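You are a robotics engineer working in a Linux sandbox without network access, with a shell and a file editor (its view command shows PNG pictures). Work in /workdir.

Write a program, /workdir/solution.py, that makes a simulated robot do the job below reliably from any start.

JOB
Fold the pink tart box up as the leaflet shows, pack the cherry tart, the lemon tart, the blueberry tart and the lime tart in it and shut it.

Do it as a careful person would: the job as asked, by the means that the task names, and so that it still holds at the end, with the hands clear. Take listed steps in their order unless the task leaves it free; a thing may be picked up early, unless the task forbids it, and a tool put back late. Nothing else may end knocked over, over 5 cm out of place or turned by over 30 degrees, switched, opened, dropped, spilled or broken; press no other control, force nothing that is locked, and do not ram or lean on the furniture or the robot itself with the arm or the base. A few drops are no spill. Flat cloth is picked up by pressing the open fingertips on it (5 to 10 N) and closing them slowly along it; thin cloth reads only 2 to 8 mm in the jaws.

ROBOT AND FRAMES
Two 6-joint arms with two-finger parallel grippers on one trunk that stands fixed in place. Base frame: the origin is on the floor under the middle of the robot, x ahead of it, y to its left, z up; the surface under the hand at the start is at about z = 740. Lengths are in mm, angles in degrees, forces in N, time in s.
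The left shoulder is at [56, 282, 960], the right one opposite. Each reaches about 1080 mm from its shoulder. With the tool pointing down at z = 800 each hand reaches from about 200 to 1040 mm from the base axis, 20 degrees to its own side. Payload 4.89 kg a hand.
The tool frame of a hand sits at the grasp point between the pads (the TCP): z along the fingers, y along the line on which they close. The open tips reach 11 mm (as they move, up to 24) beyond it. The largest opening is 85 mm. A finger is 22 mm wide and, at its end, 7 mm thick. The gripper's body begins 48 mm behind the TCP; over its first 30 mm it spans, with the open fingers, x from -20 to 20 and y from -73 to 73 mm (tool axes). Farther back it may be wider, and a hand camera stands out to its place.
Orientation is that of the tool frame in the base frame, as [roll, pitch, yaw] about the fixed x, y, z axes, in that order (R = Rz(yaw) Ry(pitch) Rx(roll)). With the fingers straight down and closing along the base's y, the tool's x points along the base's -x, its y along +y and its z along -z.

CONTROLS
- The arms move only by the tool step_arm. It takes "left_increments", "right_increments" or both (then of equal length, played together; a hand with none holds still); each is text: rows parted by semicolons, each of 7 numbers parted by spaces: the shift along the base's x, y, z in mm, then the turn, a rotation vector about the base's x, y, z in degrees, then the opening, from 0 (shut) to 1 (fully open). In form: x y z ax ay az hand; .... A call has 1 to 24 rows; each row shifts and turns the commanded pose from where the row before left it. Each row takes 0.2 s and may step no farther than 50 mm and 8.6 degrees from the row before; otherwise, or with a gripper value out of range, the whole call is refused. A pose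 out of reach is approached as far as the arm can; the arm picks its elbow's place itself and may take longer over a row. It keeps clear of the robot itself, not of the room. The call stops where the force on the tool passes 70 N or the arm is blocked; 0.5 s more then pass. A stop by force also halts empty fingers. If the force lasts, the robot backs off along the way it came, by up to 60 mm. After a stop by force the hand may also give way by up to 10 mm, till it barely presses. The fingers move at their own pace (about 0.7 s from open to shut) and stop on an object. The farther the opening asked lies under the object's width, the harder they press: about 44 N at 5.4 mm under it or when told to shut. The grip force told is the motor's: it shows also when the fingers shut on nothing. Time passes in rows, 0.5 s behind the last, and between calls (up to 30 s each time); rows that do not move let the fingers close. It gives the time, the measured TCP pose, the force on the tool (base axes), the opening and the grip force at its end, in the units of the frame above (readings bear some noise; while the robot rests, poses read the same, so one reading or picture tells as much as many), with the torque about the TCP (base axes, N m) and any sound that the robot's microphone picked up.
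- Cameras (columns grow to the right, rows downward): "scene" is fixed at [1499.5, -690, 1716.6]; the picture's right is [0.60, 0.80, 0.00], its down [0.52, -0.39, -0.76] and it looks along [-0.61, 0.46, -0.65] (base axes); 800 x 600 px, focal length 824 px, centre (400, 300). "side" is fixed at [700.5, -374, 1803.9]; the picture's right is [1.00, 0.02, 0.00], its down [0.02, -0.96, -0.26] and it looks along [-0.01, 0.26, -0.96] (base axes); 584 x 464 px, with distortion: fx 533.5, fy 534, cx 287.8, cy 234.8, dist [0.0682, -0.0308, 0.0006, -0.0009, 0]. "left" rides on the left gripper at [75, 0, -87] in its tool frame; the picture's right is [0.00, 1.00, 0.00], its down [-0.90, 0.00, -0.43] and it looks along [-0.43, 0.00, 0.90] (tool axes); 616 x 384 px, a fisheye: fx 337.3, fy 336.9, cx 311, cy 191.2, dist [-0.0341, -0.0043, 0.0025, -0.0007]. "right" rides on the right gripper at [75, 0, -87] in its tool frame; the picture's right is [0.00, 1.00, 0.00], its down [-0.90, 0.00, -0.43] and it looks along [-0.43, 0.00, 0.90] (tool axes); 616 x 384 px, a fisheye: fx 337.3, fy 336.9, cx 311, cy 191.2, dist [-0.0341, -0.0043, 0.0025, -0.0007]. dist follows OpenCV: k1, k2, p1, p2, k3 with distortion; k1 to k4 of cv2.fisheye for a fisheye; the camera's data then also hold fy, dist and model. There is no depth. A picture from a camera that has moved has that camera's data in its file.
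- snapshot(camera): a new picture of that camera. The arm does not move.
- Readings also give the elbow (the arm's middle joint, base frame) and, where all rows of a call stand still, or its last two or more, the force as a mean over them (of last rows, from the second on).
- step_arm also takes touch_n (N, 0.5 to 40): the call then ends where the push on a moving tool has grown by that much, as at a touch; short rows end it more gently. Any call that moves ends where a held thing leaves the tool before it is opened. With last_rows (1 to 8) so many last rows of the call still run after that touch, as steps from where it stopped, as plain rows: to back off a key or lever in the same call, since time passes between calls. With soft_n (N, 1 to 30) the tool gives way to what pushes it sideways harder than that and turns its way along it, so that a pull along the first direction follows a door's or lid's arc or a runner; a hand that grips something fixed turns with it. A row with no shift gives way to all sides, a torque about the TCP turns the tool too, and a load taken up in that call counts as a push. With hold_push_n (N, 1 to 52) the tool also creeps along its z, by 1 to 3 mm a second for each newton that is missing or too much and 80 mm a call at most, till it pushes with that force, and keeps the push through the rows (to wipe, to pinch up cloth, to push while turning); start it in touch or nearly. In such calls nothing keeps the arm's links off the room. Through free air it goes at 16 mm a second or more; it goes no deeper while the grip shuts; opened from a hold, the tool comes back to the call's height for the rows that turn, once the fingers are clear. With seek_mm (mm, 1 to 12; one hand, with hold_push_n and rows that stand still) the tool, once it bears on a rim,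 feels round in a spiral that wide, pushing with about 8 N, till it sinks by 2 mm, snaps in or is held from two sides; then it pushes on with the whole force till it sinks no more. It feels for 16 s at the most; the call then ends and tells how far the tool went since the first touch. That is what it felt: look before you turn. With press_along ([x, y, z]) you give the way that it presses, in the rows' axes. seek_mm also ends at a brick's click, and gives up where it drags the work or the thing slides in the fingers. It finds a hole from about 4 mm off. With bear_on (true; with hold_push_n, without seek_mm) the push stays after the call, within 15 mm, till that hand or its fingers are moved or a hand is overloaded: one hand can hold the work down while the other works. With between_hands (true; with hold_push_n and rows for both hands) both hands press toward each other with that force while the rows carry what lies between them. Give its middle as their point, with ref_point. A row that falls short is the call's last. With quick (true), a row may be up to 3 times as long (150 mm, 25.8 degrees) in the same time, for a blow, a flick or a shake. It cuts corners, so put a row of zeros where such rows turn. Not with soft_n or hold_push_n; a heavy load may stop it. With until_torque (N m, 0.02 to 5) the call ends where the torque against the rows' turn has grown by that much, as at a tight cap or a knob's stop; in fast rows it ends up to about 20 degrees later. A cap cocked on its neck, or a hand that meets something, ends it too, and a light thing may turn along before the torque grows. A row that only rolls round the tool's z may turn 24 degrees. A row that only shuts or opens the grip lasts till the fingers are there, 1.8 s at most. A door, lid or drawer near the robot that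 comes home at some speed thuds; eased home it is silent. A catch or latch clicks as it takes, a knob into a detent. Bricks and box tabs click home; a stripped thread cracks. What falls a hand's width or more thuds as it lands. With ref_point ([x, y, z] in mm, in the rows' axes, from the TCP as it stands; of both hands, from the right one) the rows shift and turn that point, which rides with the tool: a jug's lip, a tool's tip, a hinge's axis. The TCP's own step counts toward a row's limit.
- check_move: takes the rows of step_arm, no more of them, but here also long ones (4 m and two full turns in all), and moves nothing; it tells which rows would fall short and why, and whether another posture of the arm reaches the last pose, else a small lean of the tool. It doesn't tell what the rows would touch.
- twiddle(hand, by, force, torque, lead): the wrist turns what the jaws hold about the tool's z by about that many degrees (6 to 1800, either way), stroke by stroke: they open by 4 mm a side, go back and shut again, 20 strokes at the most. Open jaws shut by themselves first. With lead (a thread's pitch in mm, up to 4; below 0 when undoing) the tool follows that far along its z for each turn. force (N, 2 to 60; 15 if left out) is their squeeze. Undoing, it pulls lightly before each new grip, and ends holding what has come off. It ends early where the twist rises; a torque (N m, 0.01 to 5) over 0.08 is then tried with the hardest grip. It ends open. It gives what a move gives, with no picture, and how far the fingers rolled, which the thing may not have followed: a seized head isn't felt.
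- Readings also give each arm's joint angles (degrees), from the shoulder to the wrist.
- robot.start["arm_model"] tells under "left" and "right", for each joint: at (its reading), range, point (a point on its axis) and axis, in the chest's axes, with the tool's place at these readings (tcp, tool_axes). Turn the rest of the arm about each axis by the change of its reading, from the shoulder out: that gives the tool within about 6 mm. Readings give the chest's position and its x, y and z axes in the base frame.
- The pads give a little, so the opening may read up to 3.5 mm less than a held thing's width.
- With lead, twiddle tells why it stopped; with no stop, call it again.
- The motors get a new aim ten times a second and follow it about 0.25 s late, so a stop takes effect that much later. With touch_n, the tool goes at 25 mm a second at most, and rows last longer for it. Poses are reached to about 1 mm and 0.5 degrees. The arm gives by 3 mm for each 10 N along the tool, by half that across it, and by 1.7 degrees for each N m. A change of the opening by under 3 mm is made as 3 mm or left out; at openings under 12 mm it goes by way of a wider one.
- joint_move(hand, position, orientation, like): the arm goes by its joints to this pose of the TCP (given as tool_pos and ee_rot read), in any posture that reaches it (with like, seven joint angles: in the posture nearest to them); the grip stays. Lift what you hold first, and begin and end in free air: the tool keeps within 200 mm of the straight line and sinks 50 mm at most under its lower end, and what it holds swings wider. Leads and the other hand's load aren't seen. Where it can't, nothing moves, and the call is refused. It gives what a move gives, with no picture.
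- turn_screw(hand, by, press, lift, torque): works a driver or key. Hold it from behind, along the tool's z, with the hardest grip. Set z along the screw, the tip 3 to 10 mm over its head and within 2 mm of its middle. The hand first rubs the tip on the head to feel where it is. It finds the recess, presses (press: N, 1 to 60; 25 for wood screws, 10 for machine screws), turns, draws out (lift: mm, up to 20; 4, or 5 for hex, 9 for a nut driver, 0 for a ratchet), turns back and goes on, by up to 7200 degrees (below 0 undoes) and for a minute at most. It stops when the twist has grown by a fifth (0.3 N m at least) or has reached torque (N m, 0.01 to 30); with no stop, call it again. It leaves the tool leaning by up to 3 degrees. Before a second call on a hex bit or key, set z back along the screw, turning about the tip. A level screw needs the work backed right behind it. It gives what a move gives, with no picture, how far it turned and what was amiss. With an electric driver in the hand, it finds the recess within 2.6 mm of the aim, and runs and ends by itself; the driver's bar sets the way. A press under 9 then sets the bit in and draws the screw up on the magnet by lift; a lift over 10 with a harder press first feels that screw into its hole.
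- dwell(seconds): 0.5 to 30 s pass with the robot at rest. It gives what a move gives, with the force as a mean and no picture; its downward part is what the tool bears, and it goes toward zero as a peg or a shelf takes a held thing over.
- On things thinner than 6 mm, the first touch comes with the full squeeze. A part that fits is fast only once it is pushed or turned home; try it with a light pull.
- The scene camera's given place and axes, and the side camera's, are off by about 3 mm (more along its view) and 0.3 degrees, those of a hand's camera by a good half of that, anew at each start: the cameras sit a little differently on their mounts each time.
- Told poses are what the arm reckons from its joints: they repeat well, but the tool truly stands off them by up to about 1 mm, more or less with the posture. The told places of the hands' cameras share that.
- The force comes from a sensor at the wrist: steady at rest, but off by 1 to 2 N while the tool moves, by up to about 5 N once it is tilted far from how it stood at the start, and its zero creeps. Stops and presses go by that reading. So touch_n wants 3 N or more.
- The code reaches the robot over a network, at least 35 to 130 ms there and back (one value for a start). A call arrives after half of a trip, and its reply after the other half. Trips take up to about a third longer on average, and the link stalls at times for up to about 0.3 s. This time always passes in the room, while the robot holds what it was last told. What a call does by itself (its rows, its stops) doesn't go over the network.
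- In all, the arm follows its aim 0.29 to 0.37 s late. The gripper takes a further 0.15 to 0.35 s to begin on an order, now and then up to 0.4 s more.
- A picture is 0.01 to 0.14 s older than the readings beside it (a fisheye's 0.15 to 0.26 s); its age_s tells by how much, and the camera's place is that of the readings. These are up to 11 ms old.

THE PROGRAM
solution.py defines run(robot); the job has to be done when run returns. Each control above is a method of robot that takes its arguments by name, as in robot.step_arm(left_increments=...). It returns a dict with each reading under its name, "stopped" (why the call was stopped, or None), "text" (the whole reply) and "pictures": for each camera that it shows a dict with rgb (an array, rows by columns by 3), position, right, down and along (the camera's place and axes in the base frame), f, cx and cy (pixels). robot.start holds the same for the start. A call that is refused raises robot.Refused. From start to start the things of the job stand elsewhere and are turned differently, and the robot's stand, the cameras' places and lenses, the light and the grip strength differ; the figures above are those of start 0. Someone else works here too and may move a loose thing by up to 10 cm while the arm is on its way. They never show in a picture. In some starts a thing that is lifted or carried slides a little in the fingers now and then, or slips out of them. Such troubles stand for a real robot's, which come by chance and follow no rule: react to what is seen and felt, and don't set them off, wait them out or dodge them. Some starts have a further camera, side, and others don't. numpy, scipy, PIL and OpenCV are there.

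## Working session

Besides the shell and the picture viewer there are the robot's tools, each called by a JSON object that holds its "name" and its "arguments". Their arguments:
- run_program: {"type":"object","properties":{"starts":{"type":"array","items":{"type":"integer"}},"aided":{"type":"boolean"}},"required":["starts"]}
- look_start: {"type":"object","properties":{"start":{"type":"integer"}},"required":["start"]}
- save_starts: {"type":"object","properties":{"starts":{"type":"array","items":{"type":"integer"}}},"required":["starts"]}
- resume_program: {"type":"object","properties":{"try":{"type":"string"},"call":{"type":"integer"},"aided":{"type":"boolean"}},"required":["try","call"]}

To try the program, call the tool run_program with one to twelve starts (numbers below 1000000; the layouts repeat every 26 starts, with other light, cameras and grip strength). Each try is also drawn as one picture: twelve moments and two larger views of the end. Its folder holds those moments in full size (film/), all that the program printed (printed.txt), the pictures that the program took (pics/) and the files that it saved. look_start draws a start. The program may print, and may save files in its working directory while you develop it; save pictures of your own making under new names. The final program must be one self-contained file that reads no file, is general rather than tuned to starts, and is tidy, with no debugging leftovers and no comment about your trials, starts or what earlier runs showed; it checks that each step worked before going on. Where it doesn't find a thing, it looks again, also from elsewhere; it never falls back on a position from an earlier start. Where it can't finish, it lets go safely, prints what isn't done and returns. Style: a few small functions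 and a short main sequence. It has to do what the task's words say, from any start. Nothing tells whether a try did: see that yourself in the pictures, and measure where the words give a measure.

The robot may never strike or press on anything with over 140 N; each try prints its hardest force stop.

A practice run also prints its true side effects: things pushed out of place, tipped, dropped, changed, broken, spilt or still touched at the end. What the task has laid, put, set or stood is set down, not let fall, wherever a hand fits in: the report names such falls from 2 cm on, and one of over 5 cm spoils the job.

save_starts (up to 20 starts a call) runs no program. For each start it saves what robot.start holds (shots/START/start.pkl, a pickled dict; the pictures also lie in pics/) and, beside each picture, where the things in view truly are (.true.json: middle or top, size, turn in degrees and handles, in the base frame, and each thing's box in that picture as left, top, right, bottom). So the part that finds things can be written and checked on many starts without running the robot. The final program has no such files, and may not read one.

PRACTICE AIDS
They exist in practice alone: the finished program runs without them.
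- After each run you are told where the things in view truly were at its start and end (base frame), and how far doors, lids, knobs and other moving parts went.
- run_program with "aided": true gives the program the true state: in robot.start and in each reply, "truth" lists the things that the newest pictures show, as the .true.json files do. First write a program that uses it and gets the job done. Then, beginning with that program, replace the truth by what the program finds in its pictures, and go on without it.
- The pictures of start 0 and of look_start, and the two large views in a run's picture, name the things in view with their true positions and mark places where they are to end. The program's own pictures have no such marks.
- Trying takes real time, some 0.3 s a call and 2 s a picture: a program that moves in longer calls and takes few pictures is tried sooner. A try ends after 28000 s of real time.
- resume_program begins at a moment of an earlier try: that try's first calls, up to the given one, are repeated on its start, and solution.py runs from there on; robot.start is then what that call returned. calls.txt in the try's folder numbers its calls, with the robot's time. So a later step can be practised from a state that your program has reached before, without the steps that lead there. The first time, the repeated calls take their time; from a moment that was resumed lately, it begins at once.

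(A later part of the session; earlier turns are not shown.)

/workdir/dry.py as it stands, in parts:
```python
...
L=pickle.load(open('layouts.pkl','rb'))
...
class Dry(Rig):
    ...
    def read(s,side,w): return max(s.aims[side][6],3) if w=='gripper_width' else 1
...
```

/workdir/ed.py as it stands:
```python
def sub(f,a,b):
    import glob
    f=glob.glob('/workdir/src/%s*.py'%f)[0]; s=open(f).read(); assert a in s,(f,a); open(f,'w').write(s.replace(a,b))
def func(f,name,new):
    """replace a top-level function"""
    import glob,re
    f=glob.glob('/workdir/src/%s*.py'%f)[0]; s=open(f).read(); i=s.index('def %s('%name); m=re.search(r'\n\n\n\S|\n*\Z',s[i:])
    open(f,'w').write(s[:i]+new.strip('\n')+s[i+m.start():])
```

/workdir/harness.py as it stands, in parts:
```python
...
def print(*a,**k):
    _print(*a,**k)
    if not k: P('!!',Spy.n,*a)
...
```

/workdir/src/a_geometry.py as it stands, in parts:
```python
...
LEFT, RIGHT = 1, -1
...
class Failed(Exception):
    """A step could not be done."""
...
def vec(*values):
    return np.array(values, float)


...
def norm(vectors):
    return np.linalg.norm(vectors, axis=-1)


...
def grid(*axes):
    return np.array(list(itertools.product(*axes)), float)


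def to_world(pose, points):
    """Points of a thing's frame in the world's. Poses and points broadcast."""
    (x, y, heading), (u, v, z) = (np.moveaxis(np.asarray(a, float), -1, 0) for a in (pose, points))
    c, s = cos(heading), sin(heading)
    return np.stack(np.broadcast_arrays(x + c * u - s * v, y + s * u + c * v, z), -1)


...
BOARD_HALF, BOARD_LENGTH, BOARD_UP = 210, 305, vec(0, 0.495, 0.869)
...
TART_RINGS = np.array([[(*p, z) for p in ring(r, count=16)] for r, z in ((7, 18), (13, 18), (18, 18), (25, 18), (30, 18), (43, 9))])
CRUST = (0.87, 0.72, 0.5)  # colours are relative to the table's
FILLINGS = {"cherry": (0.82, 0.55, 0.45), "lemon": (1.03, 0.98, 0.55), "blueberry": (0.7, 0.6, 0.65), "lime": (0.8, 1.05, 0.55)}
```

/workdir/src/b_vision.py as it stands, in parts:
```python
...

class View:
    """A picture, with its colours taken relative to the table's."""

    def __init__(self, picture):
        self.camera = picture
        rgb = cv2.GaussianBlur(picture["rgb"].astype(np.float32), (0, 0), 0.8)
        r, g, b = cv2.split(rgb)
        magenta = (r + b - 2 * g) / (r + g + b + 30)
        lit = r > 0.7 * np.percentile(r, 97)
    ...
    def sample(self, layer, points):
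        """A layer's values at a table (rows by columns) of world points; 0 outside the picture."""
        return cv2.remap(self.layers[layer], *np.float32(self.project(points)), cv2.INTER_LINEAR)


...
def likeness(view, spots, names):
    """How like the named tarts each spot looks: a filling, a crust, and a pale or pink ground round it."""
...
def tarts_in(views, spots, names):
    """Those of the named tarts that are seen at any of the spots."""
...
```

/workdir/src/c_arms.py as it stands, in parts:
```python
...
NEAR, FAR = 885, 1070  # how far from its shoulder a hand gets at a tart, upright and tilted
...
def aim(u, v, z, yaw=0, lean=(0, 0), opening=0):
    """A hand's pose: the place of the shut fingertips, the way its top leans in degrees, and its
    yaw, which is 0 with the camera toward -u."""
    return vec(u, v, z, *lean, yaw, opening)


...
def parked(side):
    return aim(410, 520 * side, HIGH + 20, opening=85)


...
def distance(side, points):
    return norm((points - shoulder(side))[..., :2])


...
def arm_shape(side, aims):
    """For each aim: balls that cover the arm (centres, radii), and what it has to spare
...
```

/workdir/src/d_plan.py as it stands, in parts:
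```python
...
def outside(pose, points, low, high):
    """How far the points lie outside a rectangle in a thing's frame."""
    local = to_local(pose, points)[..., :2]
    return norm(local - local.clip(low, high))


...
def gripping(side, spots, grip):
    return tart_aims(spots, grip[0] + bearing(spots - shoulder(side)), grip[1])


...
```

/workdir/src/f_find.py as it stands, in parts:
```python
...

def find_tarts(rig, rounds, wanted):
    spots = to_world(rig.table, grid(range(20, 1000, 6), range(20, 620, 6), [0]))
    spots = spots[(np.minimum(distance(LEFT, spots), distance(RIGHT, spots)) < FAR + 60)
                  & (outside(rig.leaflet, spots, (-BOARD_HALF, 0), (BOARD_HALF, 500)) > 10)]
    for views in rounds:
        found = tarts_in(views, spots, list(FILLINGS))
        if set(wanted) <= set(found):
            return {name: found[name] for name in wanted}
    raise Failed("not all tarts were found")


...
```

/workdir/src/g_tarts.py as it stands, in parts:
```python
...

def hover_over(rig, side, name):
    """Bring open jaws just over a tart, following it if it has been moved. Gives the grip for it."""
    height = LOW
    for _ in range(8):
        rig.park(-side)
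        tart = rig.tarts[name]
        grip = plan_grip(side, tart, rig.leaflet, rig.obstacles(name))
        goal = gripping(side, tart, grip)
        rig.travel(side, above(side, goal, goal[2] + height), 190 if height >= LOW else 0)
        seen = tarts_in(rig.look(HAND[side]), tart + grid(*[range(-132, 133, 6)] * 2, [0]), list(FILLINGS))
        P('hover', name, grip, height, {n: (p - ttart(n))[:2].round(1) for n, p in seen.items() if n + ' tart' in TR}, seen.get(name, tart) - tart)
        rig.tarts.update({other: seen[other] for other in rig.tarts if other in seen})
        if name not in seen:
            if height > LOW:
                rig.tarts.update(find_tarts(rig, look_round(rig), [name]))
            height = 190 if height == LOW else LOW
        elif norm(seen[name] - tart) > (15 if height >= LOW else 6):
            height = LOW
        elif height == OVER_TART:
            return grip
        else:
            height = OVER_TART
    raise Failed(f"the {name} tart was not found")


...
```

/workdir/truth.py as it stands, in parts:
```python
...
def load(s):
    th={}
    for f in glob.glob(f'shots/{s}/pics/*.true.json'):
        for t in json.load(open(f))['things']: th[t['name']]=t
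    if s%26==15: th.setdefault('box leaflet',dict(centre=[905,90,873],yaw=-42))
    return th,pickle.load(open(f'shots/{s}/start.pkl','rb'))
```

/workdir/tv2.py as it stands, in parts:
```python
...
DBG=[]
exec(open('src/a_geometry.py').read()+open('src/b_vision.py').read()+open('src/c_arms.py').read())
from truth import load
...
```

```bash
cd /workdir && cat devlib.py B && cut -c1-190 runs/061_start31/log.txt | head -130
```

```text
import numpy as np, pickle, json
from scipy.spatial.transform import Rotation as Rot
A=lambda *a: np.array(a,float)
sin=lambda a: np.sin(np.radians(a)); cos=lambda a: np.cos(np.radians(a))
def pose(r,h): return np.array(r[h+'_tool_pos'],float), Rot.from_euler('xyz',r[h+'_ee_rot'],degrees=True)
def frame(z,x):
    z=np.array(z,float); z/=np.linalg.norm(z); x=np.array(x,float); x-=z*(x@z); x/=np.linalg.norm(x)
    return Rot.from_matrix(np.c_[x,np.cross(z,x),z])
def tipz(w): return 11+np.sqrt(57.5**2-(w/2-5.7)**2)-44
class Dev:
    def __init__(s,robot):
        s.robot=robot; s.r=robot.start; s.log=open('log.txt','w'); s.pics=[]; s.n=0
        s.cmd={h:[*pose(s.r,h),min(85,s.r[h+'_gripper_width'])] for h in('left','right')}
        s.T={}; s.upd(s.r); s.setbox()
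    def P(s,*a): print(*a,file=s.log,flush=True)
    def upd(s,r):
        s.fresh=set()
        for t in r.get('truth',[]):
            n=t['name'].replace('pink tart box','').strip() or 'box'; s.T[n]=t; s.fresh.add(n)
    def setbox(s):
        b=s.T['box']; s.o=A(b['centre'][0],b['centre'][1],740); s.B=Rot.from_euler('z',b['yaw']+90,degrees=True)
    def W(s,tip,R,w):
        R=s.B*R; return s.o+s.B.apply(tip)-R.apply([0,0,tipz(w)]),R,w
    def tip(s,h):
        p,R=pose(s.r,h); return s.B.inv().apply(p+R.apply([0,0,tipz(s.r[h+'_gripper_width'])])-s.o)
    def rows(s,h,wps,step):
        out=[]
        for p,R,w in wps:
            p0,R0,w0=s.cmd[h]
            d=p-p0; a=(R*R0.inv()).as_rotvec(degrees=True)
            n=int(max(1,np.ceil(np.linalg.norm(d)/step),np.ceil(np.linalg.norm(a)/8)))
            for i in range(n): out.append([*(d/n),*(a/n),(w0+(w-w0)*(i+1)/n)/85])
            s.cmd[h]=[p,R,w]
        return out
    def go(s,tag='',step=35,world=False,left=None,right=None,**k):
        rs={h:s.rows(h,[(np.array(x[0],float),x[1],x[2]) if world else s.W(*x) for x in w],step) for h,w in(('left',left),('right',right)) if w}
        n=max(map(len,rs.values()))
        for h in rs: rs[h]+=[[0]*6+[rs[h][-1][6]]]*(n-len(rs[h]))
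        for i in range(0,n,24):
            s.r=s.robot.step_arm(**{h+'_increments':';'.join(' '.join('%.4f'%v for v in r) for r in rs[h][i:i+24]) for h in rs},**k); s.n+=1
            if 'out of reach' in s.r['text'] or 'blocked' in s.r['text']:
                s.report('REACH '+tag,rs); raise SystemError('reach')
            if s.r['stopped']:
                for h in rs: s.cmd[h][:2]=pose(s.r,h)
                break
        s.upd(s.r); s.report(tag,rs)
        return s.r['stopped']
    def dwell(s,t=0.5,tag='dwell',hs=('left','right')):
        s.r=s.robot.dwell(seconds=t); s.n+=1; s.upd(s.r); s.report(tag,hs)
    def report(s,tag,hs):
        for l in s.r['text'].split('\n'):
            if l.startswith(('stops so','hardest')) and l not in s.seen: s.seen.add(l); s.P(s.n,l)
        if not tag and not s.r['stopped']: return
        ab=lambda n:''.join(x[0] for x in n.split())
        f=lambda v,k=0:' '.join('%.*f'%(k,x) for x in v)
        b=s.T['box']
        s.P(s.n,tag,*[f"{h[0]}[{f(s.tip(h),1)}] w{s.r[h+'_gripper_width']:.0f}/{s.r[h+'_finger_force']:.0f} F[{f(s.B.inv().apply(s.r[h+'_contact_force']))}]" for h in hs],
            '|',f(s.B.inv().apply(A(*b['centre'])-s.o)),'%d %d'%(b['yaw'],b['tilt']),' '.join(f"{ab(n)}={t['now']:.0f}" for n,t in sorted(s.T.items()) if 'now' in t and n in s.fresh and abs(t['now'])>1.5 and (not s.show or ab(n) in s.show)),
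            *[l[:200] for l in s.r['text'].split('\n') if not l.startswith(('t:','left_','right_','chest','left joints','right joints','stops so','hardest')) and ('as was asked' not in l or 'click' in l)],*[(k,s.r[k]) for k in s.r if 'sound' in k or 'hear' in k])
    show=(); seen=set()
    def hold(s,h,u,v,R,w=85,n=45,z=3):
        s.go(**{h:[([u,v,z+85],R,w),([u,v,z+25],R,w),([u,v,z+9],R,w)]})
        b=s.B.inv().apply(A(60,420 if h=='left' else -420,0)-s.cmd[h][0]*[1,1,0]); b*=0.1*n/np.linalg.norm(b); b[1]=0
        s.go('hold',**{h:[(A(u,v,z+9)+b*k,R,w) for k in (0,0,0,.25,.5,.75,1,1,1)]},hold_push_n=n,bear_on=True,press_along=[0,0,-1]); s.setbox()
    def free(s,h,dz=100):
        w=s.cmd[h][2]/85
        s.r=s.robot.step_arm(**{h+'_increments':';'.join(['0 0 %f 0 0 0 %f'%(z,w) for z in [6,6,8]+[(dz-20)/4]*4+[0]*3])}); s.n+=1
        s.cmd[h][:2]=pose(s.r,h); s.upd(s.r)
    def snap(s,c):
        r=s.robot.snapshot(camera=c); s.n+=1; s.pics.append(r['pictures'][c]); s.upd(r); pickle.dump(s.pics,open('pics.pkl','wb'))
def pad(pt,R,w,toward):
    """tip-centre waypoint that puts the inner tip edge of the finger lying toward `toward` at pt"""
    y=R.apply([0,1,0]); y=y*np.sign(y@np.array(toward,float))
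    return (np.array(pt,float)-y*w/2,R,w)
#!/bin/bash
cd /workdir; cat src/*.py harness.py $1 > solution.py; python3 -m py_compile solution.py
== 0 survey from 0 t=18
hover cherry (0 0) 100 che:(-1.7 3.2) (-2 2 0)
hover cherry (0 0) 26 che:(-0.7 4.2) (1 1 0)
!! 29 stage_tarts: there is no tart in the jaws
hover cherry (0 0) 100  (0 0 0)
hover cherry (0 0) 190  (0 0 0)
hover cherry (0 0) 100 che:(-0.1 0.4) lem:(0.9 2.4) (-1 2 0)
hover cherry (0 0) 26 che:(-2.1 2.4) lem:(2.9 3.4) (-2 2 0)
!! 61 stage_tarts: there is no tart in the jaws
hover blueberry (0 25) 100 blu:(0.5 3.1) (4 1 0)
hover blueberry (0 35) 26 blu:(2.5 4.1) (2 1 0)
84 travel r[299.3 298.6 122.2] w73/0.1 F[-0 -2 -1] right hand out of reach, approached as far as the arm can: row 1 (row 1: the arm would meet the other arm; short by 15.0 mm and 0.0 degrees
!! 84 move_leaflet: the right arm is out of reach
85 travel r[299.2 298.7 124.2] w85/0.0 F[-0 -1 -1] right hand out of reach, approached as far as the arm can: row 1 (row 1: the arm would meet the other arm; short by 38.0 mm and 0.0 degrees
!! 85 move_leaflet: the right arm is out of reach
86 travel r[299.3 298.6 126.0] w85/0.1 F[0 -1 -1] right hand out of reach, approached as far as the arm can: row 1 (row 1: the arm would meet the other arm; short by 37.0 mm and 0.0 degrees)
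!! 86 move_leaflet: the right arm is out of reach
87 travel r[299.2 298.6 125.8] w85/0.1 F[0 -2 -1] right hand out of reach, approached as far as the arm can: row 1 (row 1: the arm would meet the other arm; short by 39.0 mm and 0.0 degrees)
!! 87 move_leaflet: the right arm is out of reach
88 travel r[299.2 298.6 125.9] w85/0.0 F[0 -1 -1] right hand out of reach, approached as far as the arm can: row 1 (row 1: the arm would meet the other arm; short by 39.0 mm and 0.0 degrees)
!! 88 move_leaflet: the right arm is out of reach
89 travel r[299.2 298.6 125.9] w85/0.2 F[0 -2 -1] right hand out of reach, approached as far as the arm can: row 1 (row 1: the arm would meet the other arm; short by 39.0 mm and 0.0 degrees)
!! 89 move_leaflet: the right arm is out of reach
90 travel r[299.2 298.6 125.9] w85/0.2 F[0 -2 -1] right hand out of reach, approached as far as the arm can: row 1 (row 1: the arm would meet the other arm; short by 39.0 mm and 0.0 degrees)
!! 90 move_leaflet: the right arm is out of reach
91 travel r[299.2 298.6 125.9] w85/0.0 F[0 -1 -1] right hand out of reach, approached as far as the arm can: row 1 (row 1: the arm would meet the other arm; short by 39.0 mm and 0.0 degrees)
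!! 91 move_leaflet: the right arm is out of reach
!! 91 stage_tarts: no room to grip the tart
92 travel r[299.2 298.6 125.9] w85/0.0 F[0 -1 -1] right hand out of reach, approached as far as the arm can: row 1 (row 1: the arm would meet the other arm; short by 39.0 mm and 0.0 degrees)
!! 92 move_leaflet: the right arm is out of reach
93 travel r[299.2 298.6 125.9] w85/0.1 F[0 -2 -1] right hand out of reach, approached as far as the arm can: row 1 (row 1: the arm would meet the other arm; short by 39.0 mm and 0.0 degrees)
!! 93 move_leaflet: the right arm is out of reach
94 travel r[299.2 298.6 125.9] w85/0.0 F[0 -1 -1] right hand out of reach, approached as far as the arm can: row 1 (row 1: the arm would meet the other arm; short by 39.0 mm and 0.0 degrees)
!! 94 move_leaflet: the right arm is out of reach
95 travel r[299.2 298.6 125.9] w85/0.0 F[0 -2 -1] right hand out of reach, approached as far as the arm can: row 1 (row 1: the arm would meet the other arm; short by 39.0 mm and 0.0 degrees)
!! 95 move_leaflet: the right arm is out of reach
96 travel r[299.2 298.6 125.9] w85/0.1 F[0 -2 -1] right hand out of reach, approached as far as the arm can: row 1 (row 1: the arm would meet the other arm; short by 39.0 mm and 0.0 degrees)
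!! 96 move_leaflet: the right arm is out of reach
97 travel r[299.2 298.6 125.9] w85/0.0 F[0 -2 -1] right hand out of reach, approached as far as the arm can: row 1 (row 1: the arm would meet the other arm; short by 39.0 mm and 0.0 degrees)
!! 97 move_leaflet: the right arm is out of reach
98 travel r[299.2 298.6 125.9] w85/0.0 F[0 -1 -1] right hand out of reach, approached as far as the arm can: row 1 (row 1: the arm would meet the other arm; short by 39.0 mm and 0.0 degrees)
!! 98 move_leaflet: the right arm is out of reach
99 travel r[299.2 298.6 125.9] w85/0.0 F[0 -1 -1] right hand out of reach, approached as far as the arm can: row 1 (row 1: the arm would meet the other arm; short by 39.0 mm and 0.0 degrees)
!! 99 move_leaflet: the right arm is out of reach
!! 99 stage_tarts: no room to grip the tart
== 1 stage_tarts from 13 t=157
100 travel r[299.2 298.6 125.9] w85/0.0 F[0 -1 -1] right hand out of reach, approached as far as the arm can: row 1 (row 1: the arm would meet the other arm; short by 39.0 mm and 0.0 degrees
!! 100 park: the right arm is out of reach
101 travel r[299.2 298.6 125.9] w85/0.1 F[0 -2 -1] right hand out of reach, approached as far as the arm can: row 1 (row 1: the arm would meet the other arm; short by 39.0 mm and 0.0 degrees
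!! 101 park: the right arm is out of reach
102 travel r[299.2 298.6 125.9] w85/0.0 F[0 -2 -1] right hand out of reach, approached as far as the arm can: row 1 (row 1: the arm would meet the other arm; short by 39.0 mm and 0.0 degrees
!! 102 park: the right arm is out of reach
103 travel r[299.2 298.6 125.9] w85/0.1 F[0 -2 -1] right hand out of reach, approached as far as the arm can: row 1 (row 1: the arm would meet the other arm; short by 39.0 mm and 0.0 degrees
!! 103 park: the right arm is out of reach
== 2 park 1 from 99 t=160
!! 103 Not done: stage_tarts, fold_side, haul, true_up, stage_tarts, fold_side, fold_side, fold_ears, fold_ears, fold_front, fold_wing, fold_wing, fold_flap, raise_back, pack, pack, pack, pa
calls 103
```

```bash
cd /workdir && cat harness.py && sed -n 17,32p runs/061_start31/calls.txt | cut -c1-260; grep -n "arms_apart" runs/061_start31/solution.py | head; grep -n "radii\[3:5\]" runs/061_start31/solution.py
```

```text
# ======== dev harness
import pickle as _pk, sys as _sys, traceback as _tb
_LOG=open('log.txt','w'); TR={}; FRESH=set(); PICS=[]; _seen=set(); VERB=[1]
def _s(x):
    if isinstance(x,dict): return ' '.join(k[:3]+':'+_s(v) for k,v in x.items())
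    if isinstance(x,(tuple,list)) or isinstance(x,np.ndarray) and x.ndim: return '('+' '.join(map(_s,x))+')'
    return '%.4g'%round(float(x),2) if isinstance(x,(float,np.floating,np.ndarray)) else str(x)
def P(*a,**k): print(*map(_s,a),**k,file=_LOG,flush=True)
_f=lambda v,k=0:' '.join('%.*f'%(k,x) for x in v)
_ab=lambda n:''.join(x[0] for x in n.split())
def tbox(): b=TR['box']; return vec(*b['centre'][:2],b['yaw']+90)
def ttart(n): return vec(*TR[n+' tart']['centre'][:2],0)
class Spy:
    n=0; rig=None
    def __init__(s,robot): s.r=robot; s.start=robot.start; s.Refused=robot.Refused; s.upd(s.start)
    def upd(s,r):
        FRESH.clear()
        for t in r.get('truth',[]):
            n=t['name'].replace('pink tart box','').strip() or 'box'; TR[n]=t; FRESH.add(n)
    def __getattr__(s,name):
        def call(**k):
            r=getattr(s.r,name)(**k); Spy.n+=1; s.upd(r)
            st=[f for f in _tb.extract_stack()[:-1] if f.name not in('move','work','<listcomp>','<lambda>')]
            if name=='snapshot': PICS.append((Spy.n,k['camera'],st[-2].name,r['pictures'][k['camera']],dict(TR)))
            if name=='step_arm':
                rig=_sys._getframe(1).f_locals['self']; rig.reading=r; side=_sys._getframe(1).f_locals['side']; Spy.rig=rig
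                ex=[l[:160] for l in r['text'].split('\n') if not l.startswith(('t:','left_','right_','chest','left joints','right joints','stops so','hardest')) and ('as was asked' not in l) and 'touch_n' not in k]
                if r.get('heard'): ex.append(r['heard'])
                if ex and st[-1].name!='set_jaws' or VERB[0] and st[-1].name not in('rise','travel','set_jaws','carry','nudge_side','bear_on'):
                    fr=rig.box if rig.box is not None and _sys._getframe(2).f_code.co_name=='work' else WORLD
                    o=[Spy.n,st[-1].name,f"{HAND[side][0]}[{_f(to_local(fr,rig.tip(side)),1)}] w{rig.read(side,'gripper_width'):.0f}/{rig.read(side,'finger_force'):.1f} F[{_f(to_local(fr*vec(0,0,1),rig.read(side,'contact_force')))}]"]
                    if 'box' in TR and fr is not WORLD:
                        o+=['|',_f([*to_local(fr,tbox())[:2],wrap(tbox()[2]-fr[2])]),'t%d'%TR['box']['tilt'] if TR['box']['tilt']>2 else '']
                        for n,t in sorted(TR.items()):
                            if 'now' in t and n in FRESH and abs(t['now']-_last.get(n,0))>2.5: o.append(f"{_ab(n)}={t['now']:.0f}"); _last[n]=t['now']
                    P(*o,*ex)
            return r
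        return call
_last={}; STATE={}; RESUME=None; UNTIL=None; QUIET=()
_attempt=attempt; _print=print
def print(*a,**k):
    _print(*a,**k)
    if not k: P('!!',Spy.n,*a)
def attempt(rig,step,*a):
    global RESUME
    if _sys._getframe(1).f_code.co_name!='run': return _attempt(rig,step,*a)
    if RESUME: Spy.n,k0,st=_pk.loads(RESUME); rig.__dict__.update(st); RESUME=None; attempt.k0=k0
    k=attempt.k=getattr(attempt,'k',-1)+1
    if k<getattr(attempt,'k0',0): return True
    STATE[k]=_pk.dumps((Spy.n,k,{x:y for x,y in rig.__dict__.items() if x not in('robot','reading')}),2); n0=Spy.n
    if UNTIL is not None and k>=UNTIL: return True
    VERB[0]=QUIET!='all' and step.__name__ not in QUIET
    ok=_attempt(rig,step,*a)
    if Spy.n>n0: P('==',k,step.__name__,*a[:1],'from',n0,'t=%d'%rig.reading['t'],*[f"{_ab(n)}={t['now']:.0f}" for n,t in sorted(TR.items()) if 'now' in t and abs(t['now']-_rest.get(n,0))>1.5])
    _rest.update({n:t['now'] for n,t in TR.items() if 'now' in t})
    return ok
_rest={}
def run(robot,_main=run):
    try: (globals().get('dev') or _main)(Spy(robot))
    except Exception: P(_tb.format_exc()[-900:])
    finally: _pk.dump(PICS,open('pics.pkl','wb')); _pk.dump(STATE,open('state.pkl','wb')); P('calls',Spy.n)
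17 31.3 s step_arm
18 32.4 s dwell
19 32.4 s snapshot
20 33.5 s step_arm
21 35.2 s step_arm
22 36.9 s step_arm
23 37.9 s dwell
24 39.4 s step_arm
25 40.5 s dwell
26 42.2 s step_arm
27 43.2 s dwell
28 48.7 s step_arm
29 51.4 s step_arm
30 53.0 s step_arm
31 54.5 s step_arm
32 55.8 s step_arm
338:def arms_apart(left_aims, right_aims):
397:        margins += [arm_room(LEFT, left, leaflet), arm_room(RIGHT, right, leaflet), arms_apart(left, right)]
424:        margins.append(arms_apart(*(aims, other)[::side]) + 10)
461:        outside(rig.leaflet, spots, *LEAFLET_BASE) - 50, arms_apart(parked(LEFT)[None], aims + aim(0, 0, HIGH)) - 10,
488:                      & (arms_apart(*(corners, parked(-side)[None])[::side]) > 30)]
340:    radii[3:5] += 20, 40  # the robot keeps farther from its elbows
```

```bash
cd /workdir && cat dry.py
```

```text
"""offline dry run: ideal robot, truth instead of vision; reports the least margins per step"""
import pickle,sys,glob,traceback
from multiprocessing import Pool
TR={}; P=lambda *a,**k:0
exec(''.join(open(f).read() for f in sorted(glob.glob('src/*.py'))))
L=pickle.load(open('layouts.pkl','rb'))
class R: Refused=KeyError; start={}
class Dry(Rig):
    def take_measured_aim(s,side): pass
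    def tip(s,side): return s.aims[side][:3].copy()
    def wait(s,*a): pass
    def look(s,*c): return [0]
    def read(s,side,w): return max(s.aims[side][6],3) if w=='gripper_width' else 1
    def force(s,side):
        f=sys._getframe(1); s.clicks=2
        return vec(*f.f_locals['out'][:2],0)*5*('idle' in f.f_locals) if 'out' in f.f_locals else vec(0,0,10)*('idle' in f.f_locals)
    def move(s,side,aims,step=35,**o):
        path=[s.aims[side]]
        for g in unwound(side,aims):
            c=g-path[-1]; path+=list(np.linspace(path[-1],g,2+int(max(norm(c[:3])/30,norm(c[3:6])/7)))[1:])
        path=np.array(path); s.aims[side]=path[-1]; fn=[f.name for f in traceback.extract_stack() if f.name not in('move','work','approach')][-2:]
        c,r,sp=arm_shape(side,path); cur=[f.f_locals['name'] for f,_ in traceback.walk_stack(sys._getframe()) if f.f_code.co_name in('put_aside','pack')]; ob=s.obstacles(cur[0]) if cur else np.concatenate([t+TART_RINGS[4] for t in s.tarts.values()]+[np.zeros((1,3))-999])
        for k,m in (('reach',np.min(sp)),('leaf',(board_gap(s.leaflet,c)-r).min()),('arms',arms_apart(*(path,s.aims[-side][None])[::side]).min()),('obst',(KDTree(ob).query(c)[0]-r).min())):
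            key=(s.step,k)
            if m<s.M.get(key,(99,))[0]: s.M[key]=(m,HAND[side][0],fn[-1] if fn[-1] not in('travel','rise') else '/'.join(fn))
        return False
def go(n):
    tb,b,l,T=L[n]; g=globals(); rig=Dry(R); rig.M={}; out=[]
    rig.table,rig.box,rig.leaflet,rig.tarts=tb,b.copy(),l,dict(T)
    try: rig.work_pose=plan_work_pose(tb,l)
    except Failed as e: return n,[e],{}
    rig.stops=plan_hauls(tb,b,rig.work_pose)
    g['fit_box']=lambda rig,v:rig.box.copy(); g['tarts_in']=lambda v,s,names:dict(rig.tarts); g['fit']=lambda *a:(rig.leaflet,1); g['contrast']=lambda *a:[1]; g['likeness']=lambda *a:np.ones((1,1))
    def conf(rig,f,s=RIGHT): overview(rig,s); rig.folds.update(f)
    def fe(rig,side,at,length): rig.approach(side,at(length+10,0),0); return 0
    g['confirm']=conf; g['check_shut']=overview; g['feel_edge']=fe
    for st,*a in STEPS[1:]:
        rig.step=st.__name__+''.join(str(x)[:3] for x in a[:1]); rig.cur=a[0] if a else None; rig.tartstep=rig.cur in PLACES
        try:
            if st is true_up: overview(rig,LEFT)
            else: st(rig,*a)
        except Failed as e:
            out.append(f'FAIL {rig.step} {e}')
            break
    return n,out,rig.M
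if __name__=='__main__':
    lim=dict(reach=1,leaf=3,arms=float(sys.argv[1]),obst=0); agg={}
    for n,out,M in Pool(4).map(go,eval(sys.argv[2]) if len(sys.argv)>2 else range(26),1):
        if out: print(n,*out)
        for (st,k),(m,h,fn) in M.items():
            if m<lim[k] and fn!='move_leaflet': agg.setdefault((k,st,h,fn),[]).append((round(m),n))
    for k,v in sorted(agg.items()): print(*k,len(v),*['%d:%d'%x[::-1] for x in sorted(v)[:7]])
all steps in src (STEPS list in i_main). dry.py = offline margins over 26 layouts. ./R <run|-> <step> [until] builds dev solution (resume from state.pkl; Q="'all'" quiet). ed.py sub/func edit helpers
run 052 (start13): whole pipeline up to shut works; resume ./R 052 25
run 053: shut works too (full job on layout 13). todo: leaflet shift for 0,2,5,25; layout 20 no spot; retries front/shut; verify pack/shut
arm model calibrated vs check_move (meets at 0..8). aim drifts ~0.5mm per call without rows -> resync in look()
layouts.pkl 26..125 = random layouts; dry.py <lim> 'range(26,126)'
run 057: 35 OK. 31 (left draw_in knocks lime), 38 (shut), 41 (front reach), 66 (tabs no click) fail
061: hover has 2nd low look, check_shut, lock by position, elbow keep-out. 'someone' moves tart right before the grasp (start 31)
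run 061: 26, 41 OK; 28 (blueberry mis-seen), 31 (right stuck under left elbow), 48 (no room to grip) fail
```

```bash
cd /workdir && cat > t12.py <<'E'
from dry import *
g=gripping(RIGHT,vec(299,298,0),(0,35))
for z in range(0,380,30):
    p=g+aim(0,0,z)
    (l,r,_),(rr,_,sp)=arm_shape(LEFT,parked(LEFT)[None]),arm_shape(RIGHT,p[None])
    r[3:5]+=20,40
    D=(norm(l[:, :, None] - rr[:, None]) - r - r[:, None])[0]
    i,j=np.unravel_index(D.argmin(),D.shape)
    print(z,D.min().round(),i,j,l[0,i].round(),rr[0,j].round(),np.round(sp).ravel())
print(l[0,:10].round())
print(L[5])
E
python3 t12.py
```

```text
0 66.0 0 22 [144. 311. 220.] [262. 188. 173.] [614. 339. 811.  27.]
30 57.0 0 29 [144. 311. 220.] [235. 262. 114.] [618. 337. 811.  43.]
60 37.0 0 29 [144. 311. 220.] [235. 262. 144.] [619. 337. 811.  50.]
90 22.0 0 29 [144. 311. 220.] [235. 262. 174.] [616. 338. 811.  65.]
120 14.0 0 29 [144. 311. 220.] [235. 262. 204.] [610. 341. 811.  95.]
150 13.0 0 29 [144. 311. 220.] [235. 262. 234.] [600. 346. 811. 125.]
180 21.0 0 29 [144. 311. 220.] [235. 262. 264.] [587. 353. 811. 155.]
210 36.0 1 29 [114. 287. 319.] [235. 262. 294.] [570. 361. 811. 185.]
240 33.0 1 29 [114. 287. 319.] [235. 262. 324.] [551. 371. 811. 215.]
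270 38.0 1 29 [114. 287. 319.] [235. 262. 354.] [528. 382. 811. 245.]
300 49.0 1 29 [114. 287. 319.] [235. 262. 384.] [503. 394. 811. 275.]
330 61.0 2 29 [ 83. 264. 418.] [235. 262. 414.] [476. 408. 811. 305.]
360 63.0 2 29 [ 83. 264. 418.] [235. 262. 444.] [446. 423. 811. 335.]
[[144. 311. 220.]
 [114. 287. 319.]
 [ 83. 264. 418.]
 [ 53. 241. 517.]
 [ 23. 217. 616.]
 [-62. 327. 616.]
 [ 17. 385. 619.]
 [ 96. 443. 621.]
 [175. 501. 624.]
 [253. 560. 626.]]
(array([ 2.475e+02, -9.425e+01, -1.875e-01]), array([698.35508899, 141.5914279 ,  22.        ]), array([6.08057013e+02, 3.07787038e+02, 1.25000000e-01]), {'cherry': array([384.,  10.,   0.]), 'lemon': array([301., 205.,   0.]), 'blueberry': array([994., -18.,   0.]), 'lime': array([1085.,  153.,    0.])})
```

View /workdir/runs/061_start31/film.png

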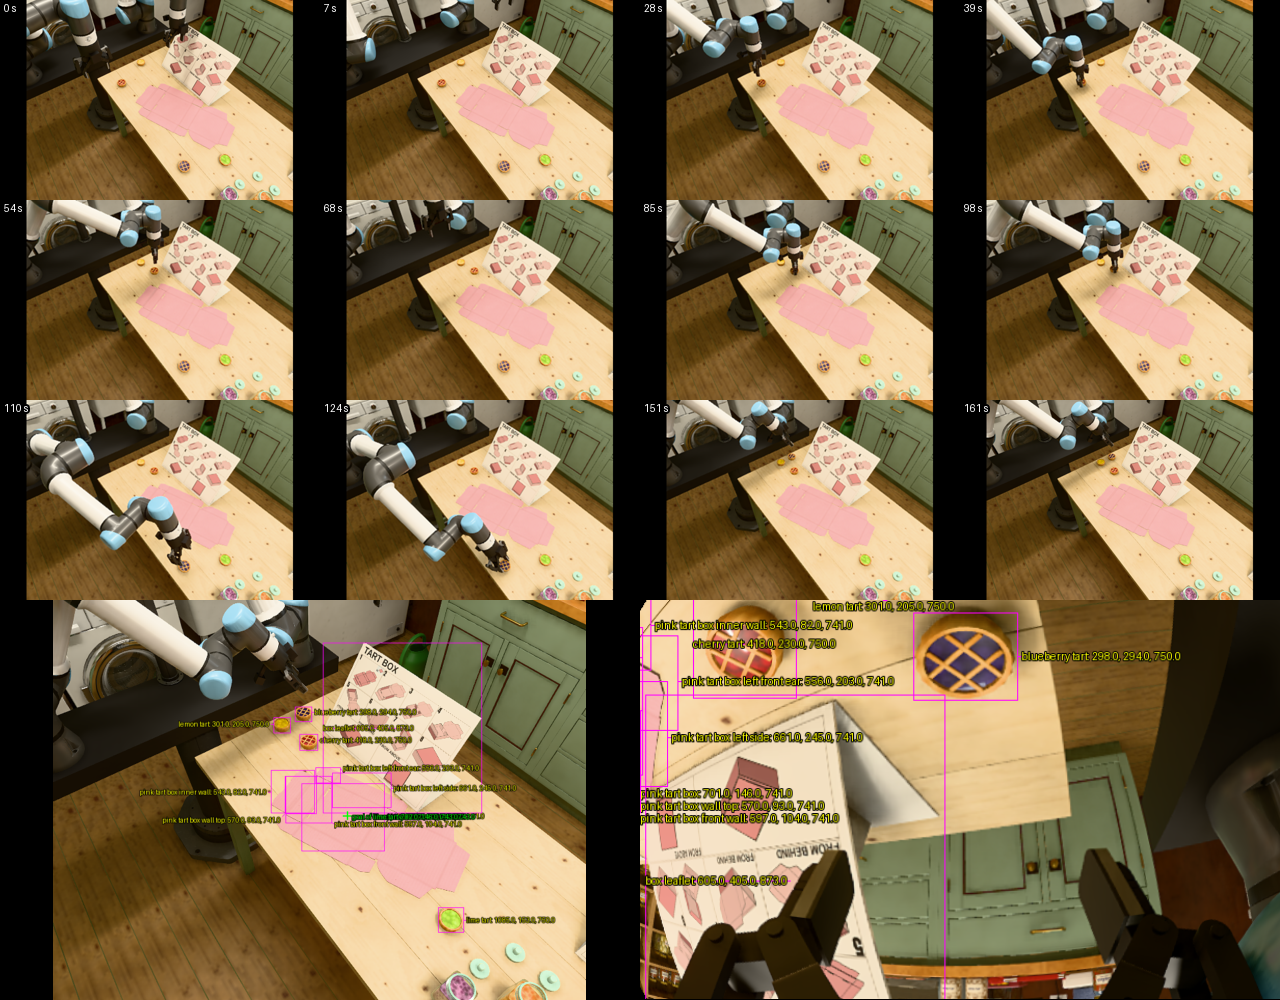

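```bash
cd /workdir && cat > t13.py <<'E'
from dry import *
from scipy.optimize import linear_sum_assignment as lsa
N=list(FILLINGS)
def lk(v,s): return np.array(likeness(v,s,N))
def f(d):
  try: pics=pickle.load(open(d+'/pics.pkl','rb')); st=pickle.loads(pickle.load(open(d+'/state.pkl','rb'))[1])[2]
  except Exception as e: return None
  if not pics or not isinstance(pics[0],tuple): return None
  p=[x for x in pics if x[2]=='look_round' and x[0]<15]
  if len(p)<2: return None
  T=p[-1][4]; views=[View(x[3]) for x in p[:2]]
  spots = to_world(st['table'], grid(range(20, 1000, 6), range(20, 620, 6), [0]))
  spots = spots[(np.minimum(distance(LEFT, spots), distance(RIGHT, spots)) < FAR + 60) & (outside(st['leaflet'], spots, (-BOARD_HALF, 0), (BOARD_HALF, 500)) > 10)]
  sc=np.array([lk(v,spots).max(0) for v in views]); found=[]
  while sc.max()>-0.75 and len(found)<6:
    v,s=np.unravel_index(sc.argmax(),sc.shape); near=spots[s]+grid(range(-6,7),range(-6,7),[0])
    fine=np.array([lk(w,near) for w in views]); found.append((fine.max(),near[fine.max((0,1)).argmax()],fine.max(2)))
    sc[:,norm(spots-spots[s])<45]=-1
  pos={k:vec(*T[k+' tart']['centre'][:2],0) for k in N if k+' tart' in T}
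  tn=lambda q:min([(norm(q-p),k[:3]) for k,p in pos.items()]+[(15,'XX')])[1]
  M=np.array([x[2].max(0) for x in found[:4]]); r,c=lsa(-M)
  return d[5:],' '.join('%s%.2f'%(tn(x[1]),x[0]) for x in found),'names ok' if all(N[j][:3]==tn(found[i][1]) for i,j in zip(r,c)) else 'WRONG'
seen=set()
ds=[d for d in sorted(glob.glob('runs/0[4-9]*'))[::-1]]
for r in Pool(4).map(f,ds,1):
  if r and r[0][4:] not in seen: seen.add(r[0][4:]); print(*r)
E
OMP_NUM_THREADS=1 python3 t13.py; python3 - <<'E'
import json,glob
s=set()
for f in glob.glob('/workdir/shots/*/pics/*scene*.true.json'):
    d=json.load(open(f)); items=d if isinstance(d,list) else d.get('things',d)
    for t in items:
        if t['name'].endswith(' tart'): s.add((t['name'],tuple(round(x) for x in t['size'])))
print(sorted(s))
E
```

```text
061_start48 blu-0.15 che-0.01 lem-0.23 XX-0.65 XX-0.61 XX-0.68 WRONG
061_start41 XX-0.21 lem-0.44 che-0.24 XX-0.63 XX-0.72 WRONG
061_start31 che0.15 blu-0.06 lem-0.14 lim-0.25 XX-0.64 XX-0.63 names ok
061_start28 lim-0.14 blu-0.16 che-0.13 lem-0.31 XX-0.63 XX-0.69 names ok
061_start26 che0.01 lem0.03 lim0.00 blu-0.07 XX-0.62 XX-0.64 names ok
057_start66 che0.24 lem-0.13 lim-0.08 blu-0.43 XX-0.52 XX-0.53 names ok
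057_start38 lem0.03 che-0.08 lim-0.12 XX-0.64 XX-0.68 XX-0.69 WRONG
057_start35 che0.14 lim-0.11 lem-0.36 blu-0.56 XX-0.66 XX-0.67 names ok
051_start13 che0.10 lem-0.05 lim-0.11 XX-0.55 XX-0.57 XX-0.57 WRONG
[('blueberry tart', (55, 55, 21)), ('cherry tart', (55, 55, 21)), ('lemon tart', (55, 55, 21)), ('lime tart', (55, 55, 21))]
```

```bash
cd /workdir && sed -i "s/p=\[x for x in pics if x\[2\]=='look_round' and x\[0\]<15\]/n1=pickle.loads(pickle.load(open(d+'\/state.pkl','rb'))[1])[0]; p=[x for x in pics if x[2]=='look_round' and x[0]<=n1]/; s/for x in p\[:2\]\]/for x in p]/; s/+\[(15,'XX')\])\[1\]/+[(40,'XX')])[1]/; s/'%s%.2f'%(tn(x\[1\]),x\[0\])/'%s%.2f(%d)'%(tn(x[1]),x[0],min(norm(x[1]-p) for p in pos.values()))/; s/return d\[5:\],/return d[5:],len(views),len(pos),/" t13.py && OMP_NUM_THREADS=1 python3 t13.py
```

```text
061_start48 5 4 che0.07(0) lim0.00(2) blu-0.10(1) lem-0.22(6) XX-0.51(42) XX-0.63(101) names ok
061_start41 5 4 lim0.10(3) che0.06(8) lem-0.05(8) blu-0.04(4) XX-0.36(124) XX-0.52(309) names ok
061_start31 2 4 che0.15(1) blu-0.06(4) lem-0.14(3) lim-0.25(3) XX-0.64(257) XX-0.63(183) names ok
061_start28 2 4 lim-0.14(5) blu-0.16(4) che-0.13(0) lem-0.31(1) XX-0.63(169) XX-0.69(305) names ok
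061_start26 2 4 che0.01(3) lem0.03(1) lim0.00(0) blu-0.07(0) XX-0.62(233) XX-0.64(90) names ok
057_start66 5 4 che0.24(3) lim-0.03(3) lem-0.13(2) blu-0.02(2) XX-0.39(166) XX-0.52(118) names ok
057_start38 5 4 lem0.03(0) lim-0.00(2) che-0.05(2) blu-0.01(4) XX-0.52(53) XX-0.57(62) names ok
057_start35 5 4 che0.14(1) lim-0.10(3) blu-0.06(5) lem-0.36(3) XX-0.59(121) XX-0.63(133) names ok
051_start13 5 4 che0.10(2) lem-0.05(1) lim-0.11(2) blu0.05(8) XX-0.51(45) XX-0.52(49) names ok
```

```bash
cd /workdir && cat > t14.py <<'E'
from dry import *
N=list(FILLINGS)
def f(d):
  o=[]
  for n,cam,fn,pic,T in pickle.load(open(d+'/pics.pkl','rb')):
    if fn!='hover_over': continue
    v=View(pic); c=np.array(pic['position']); a=np.array(pic['along']); h=c[2]-740; c=c+a*(740-c[2])/a[2]
    pos={k:vec(*T[k+' tart']['centre'][:2],0) for k in N if k+' tart' in T}
    k=min(pos,key=lambda k:norm(c[:2]-pos[k][:2]))
    near=pos[k]+grid(range(-8,9),range(-8,9),[0]); s=np.array(likeness(v,near,N))
    sp=pos[k]+grid(*[range(-132,133,3)]*2,[0]); sp=sp[np.min([norm(sp-p) for p in pos.values()],0)>45]
    o.append((round(h),k[:3],round(float(s[N.index(k)].max()),2),round(float(s.max()),2),round(float(np.max(likeness(v,sp,N))),2),d[5:],n))
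  return o
o=sum(Pool(4).map(f,sys.argv[1:]),[])
for lo in (1,0):
  q=sorted([x for x in o if (x[0]<170)==lo],key=lambda x:x[3]); print(len(q),'false max',sorted(x[4] for x in q)[-4:])
  for x in q[:9]: print(*x)
E
OMP_NUM_THREADS=1 python3 t14.py runs/061* runs/059* runs/057*
```

```text
31 false max [-0.47, -0.46, -0.42, -0.38]
139 lem -0.42 -0.42 -0.7 061_start28 60
140 lem -0.4 -0.4 -0.7 061_start28 67
139 lem -0.39 -0.39 -0.7 061_start28 74
82 blu -0.37 -0.37 -0.55 061_start31 70
83 lim -0.35 -0.35 -0.75 061_start26 102
140 lem -0.35 -0.35 -0.47 061_start41 379
83 blu -0.29 -0.29 -0.7 061_start26 199
139 che -0.29 -0.29 -0.46 061_start41 27
140 che -0.25 -0.25 -0.59 061_start41 355
65 false max [-0.46, -0.44, -0.44, -0.43]
232 lim -0.49 -0.49 -0.53 057_start31 135
230 lim -0.5 -0.49 -0.55 057_start31 498
232 lim -0.5 -0.48 -0.54 057_start31 560
231 lim -0.48 -0.47 -0.54 057_start31 256
231 lim -0.48 -0.46 -0.53 057_start31 104
231 lim -0.5 -0.46 -0.56 057_start31 287
232 lim -0.47 -0.46 -0.54 057_start31 377
231 lim -0.48 -0.46 -0.53 057_start31 529
231 lim -0.48 -0.45 -0.55 057_start31 194
```

```bash
cd /workdir && cat ed.py && cp -r src src_061 && python3 - <<'E'
from ed import *
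func('b','likeness','''def likeness(view, spots):
    """How like each kind of tart each spot looks: a filling, a crust, and a pale or pink ground round it."""
    points = spots[:, None] + TART_RINGS.reshape(-1, 3)
    colours = view.sample("colour", points).reshape(len(spots), -1, 16, 3)
    pink, crust = (view.sample(layer, points).reshape(len(spots), -1, 16) for layer in ("pink", "crust"))
    colours[:, -1][pink[:, -1] > 0] = 1
    colours /= np.median(colours[:, -1, :, 0], 1).clip(0.5)[:, None, None, None]
    quarters = colours[:, :3].reshape(-1, 3, 4, 4, 3).mean((1, 3))
    rim = 0.3 * (crust[:, 3] - crust[:, 4]) - 0.5 * pink[:, 3].clip(0)
    unlike = lambda seen, colour: norm((seen - colour) @ (np.eye(3) - 0.17)).mean(1)  # hue counts more than shade
    ground = (1 - colours[:, -1].min(2)).clip(0.15, 0.6).mean(1)
    shape = rim.mean(1) - unlike(colours[:, 3], CRUST) - ground
    return np.array([shape - 1.5 * unlike(quarters, filling) for filling in FILLINGS.values()])
''')
func('b','tarts_in','''def tarts_in(views, spots):
    """The places among the spots that look at least faintly like a tart, each with its likeness to every kind."""
    scores, found = np.max([likeness(view, spots) for view in views], (0, 1)), []
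    while scores.max() > FAINT - 0.1:
        spot = spots[scores.argmax()]
        near = spot + grid(range(-6, 7), range(-6, 7), [0])
        fine = np.max([likeness(view, near) for view in views], 0)
        if fine.max() > FAINT:
            found.append((near[fine.max(0).argmax()], dict(zip(FILLINGS, fine.max(1)))))
        scores[norm(spots - spot) < 45] = -1
    return found
''')
sub('b','''class View:''','''FAINT, CLEAR = -0.55, -0.37  # likenesses to a tart


class View:''') if 'class View:' in open('src/b_vision.py').read() else print('view in a')
func('f','find_tarts','''def update_tarts(rig, views, spots, lost=()):
    """Note where the tarts are seen, telling them apart by their last places and their fillings. Gives their names."""
    for tart in rig.packed:
        spots = spots[norm(spots - tart) > 45]
    names, seen = list(rig.tarts), {}
    found = [(place, kinds) for place, kinds in tarts_in(views, spots)
             if max(kinds.values()) > CLEAR or any(norm(place - tart) < 15 for tart in rig.tarts.values())]
    costs = [[min(norm(place - rig.tarts[name]) / STRAY, 1) - kinds[name] for place, kinds in found] for name in names]
    for row, column in zip(*linear_sum_assignment(costs)):
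        name, place = names[row], found[column][0]
        if name in lost or norm(place - rig.tarts[name]) < STRAY:
            seen[name] = place
    rig.tarts.update(seen)
    return set(seen)


def find_tarts(rig, rounds, names):
    spots = to_world(rig.table, grid(range(20, 1000, 6), range(20, 620, 6), [0]))
    spots = spots[(np.minimum(distance(LEFT, spots), distance(RIGHT, spots)) < FAR + 60)
                  & (outside(rig.leaflet, spots, (-BOARD_HALF, 0), (BOARD_HALF, 500)) > 10)]
    for views in rounds:
        if update_tarts(rig, views, spots, names) >= set(names):
            return
    raise Failed("not all tarts were found")
''')
E
grep -n "FAINT" src/*.py | head
```

```text
def sub(f,a,b):
    import glob
    f=glob.glob('/workdir/src/%s*.py'%f)[0]; s=open(f).read(); assert a in s,(f,a); open(f,'w').write(s.replace(a,b))
def func(f,name,new):
    """replace a top-level function"""
    import glob,re
    f=glob.glob('/workdir/src/%s*.py'%f)[0]; s=open(f).read(); i=s.index('def %s('%name); m=re.search(r'\n\n\n\S|\n*\Z',s[i:])
    open(f,'w').write(s[:i]+new.strip('\n')+s[i+m.start():])
src/b_vision.py:5:FAINT, CLEAR = -0.55, -0.37  # likenesses to a tart
src/b_vision.py:89:    while scores.max() > FAINT - 0.1:
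src/b_vision.py:93:        if fine.max() > FAINT:
```

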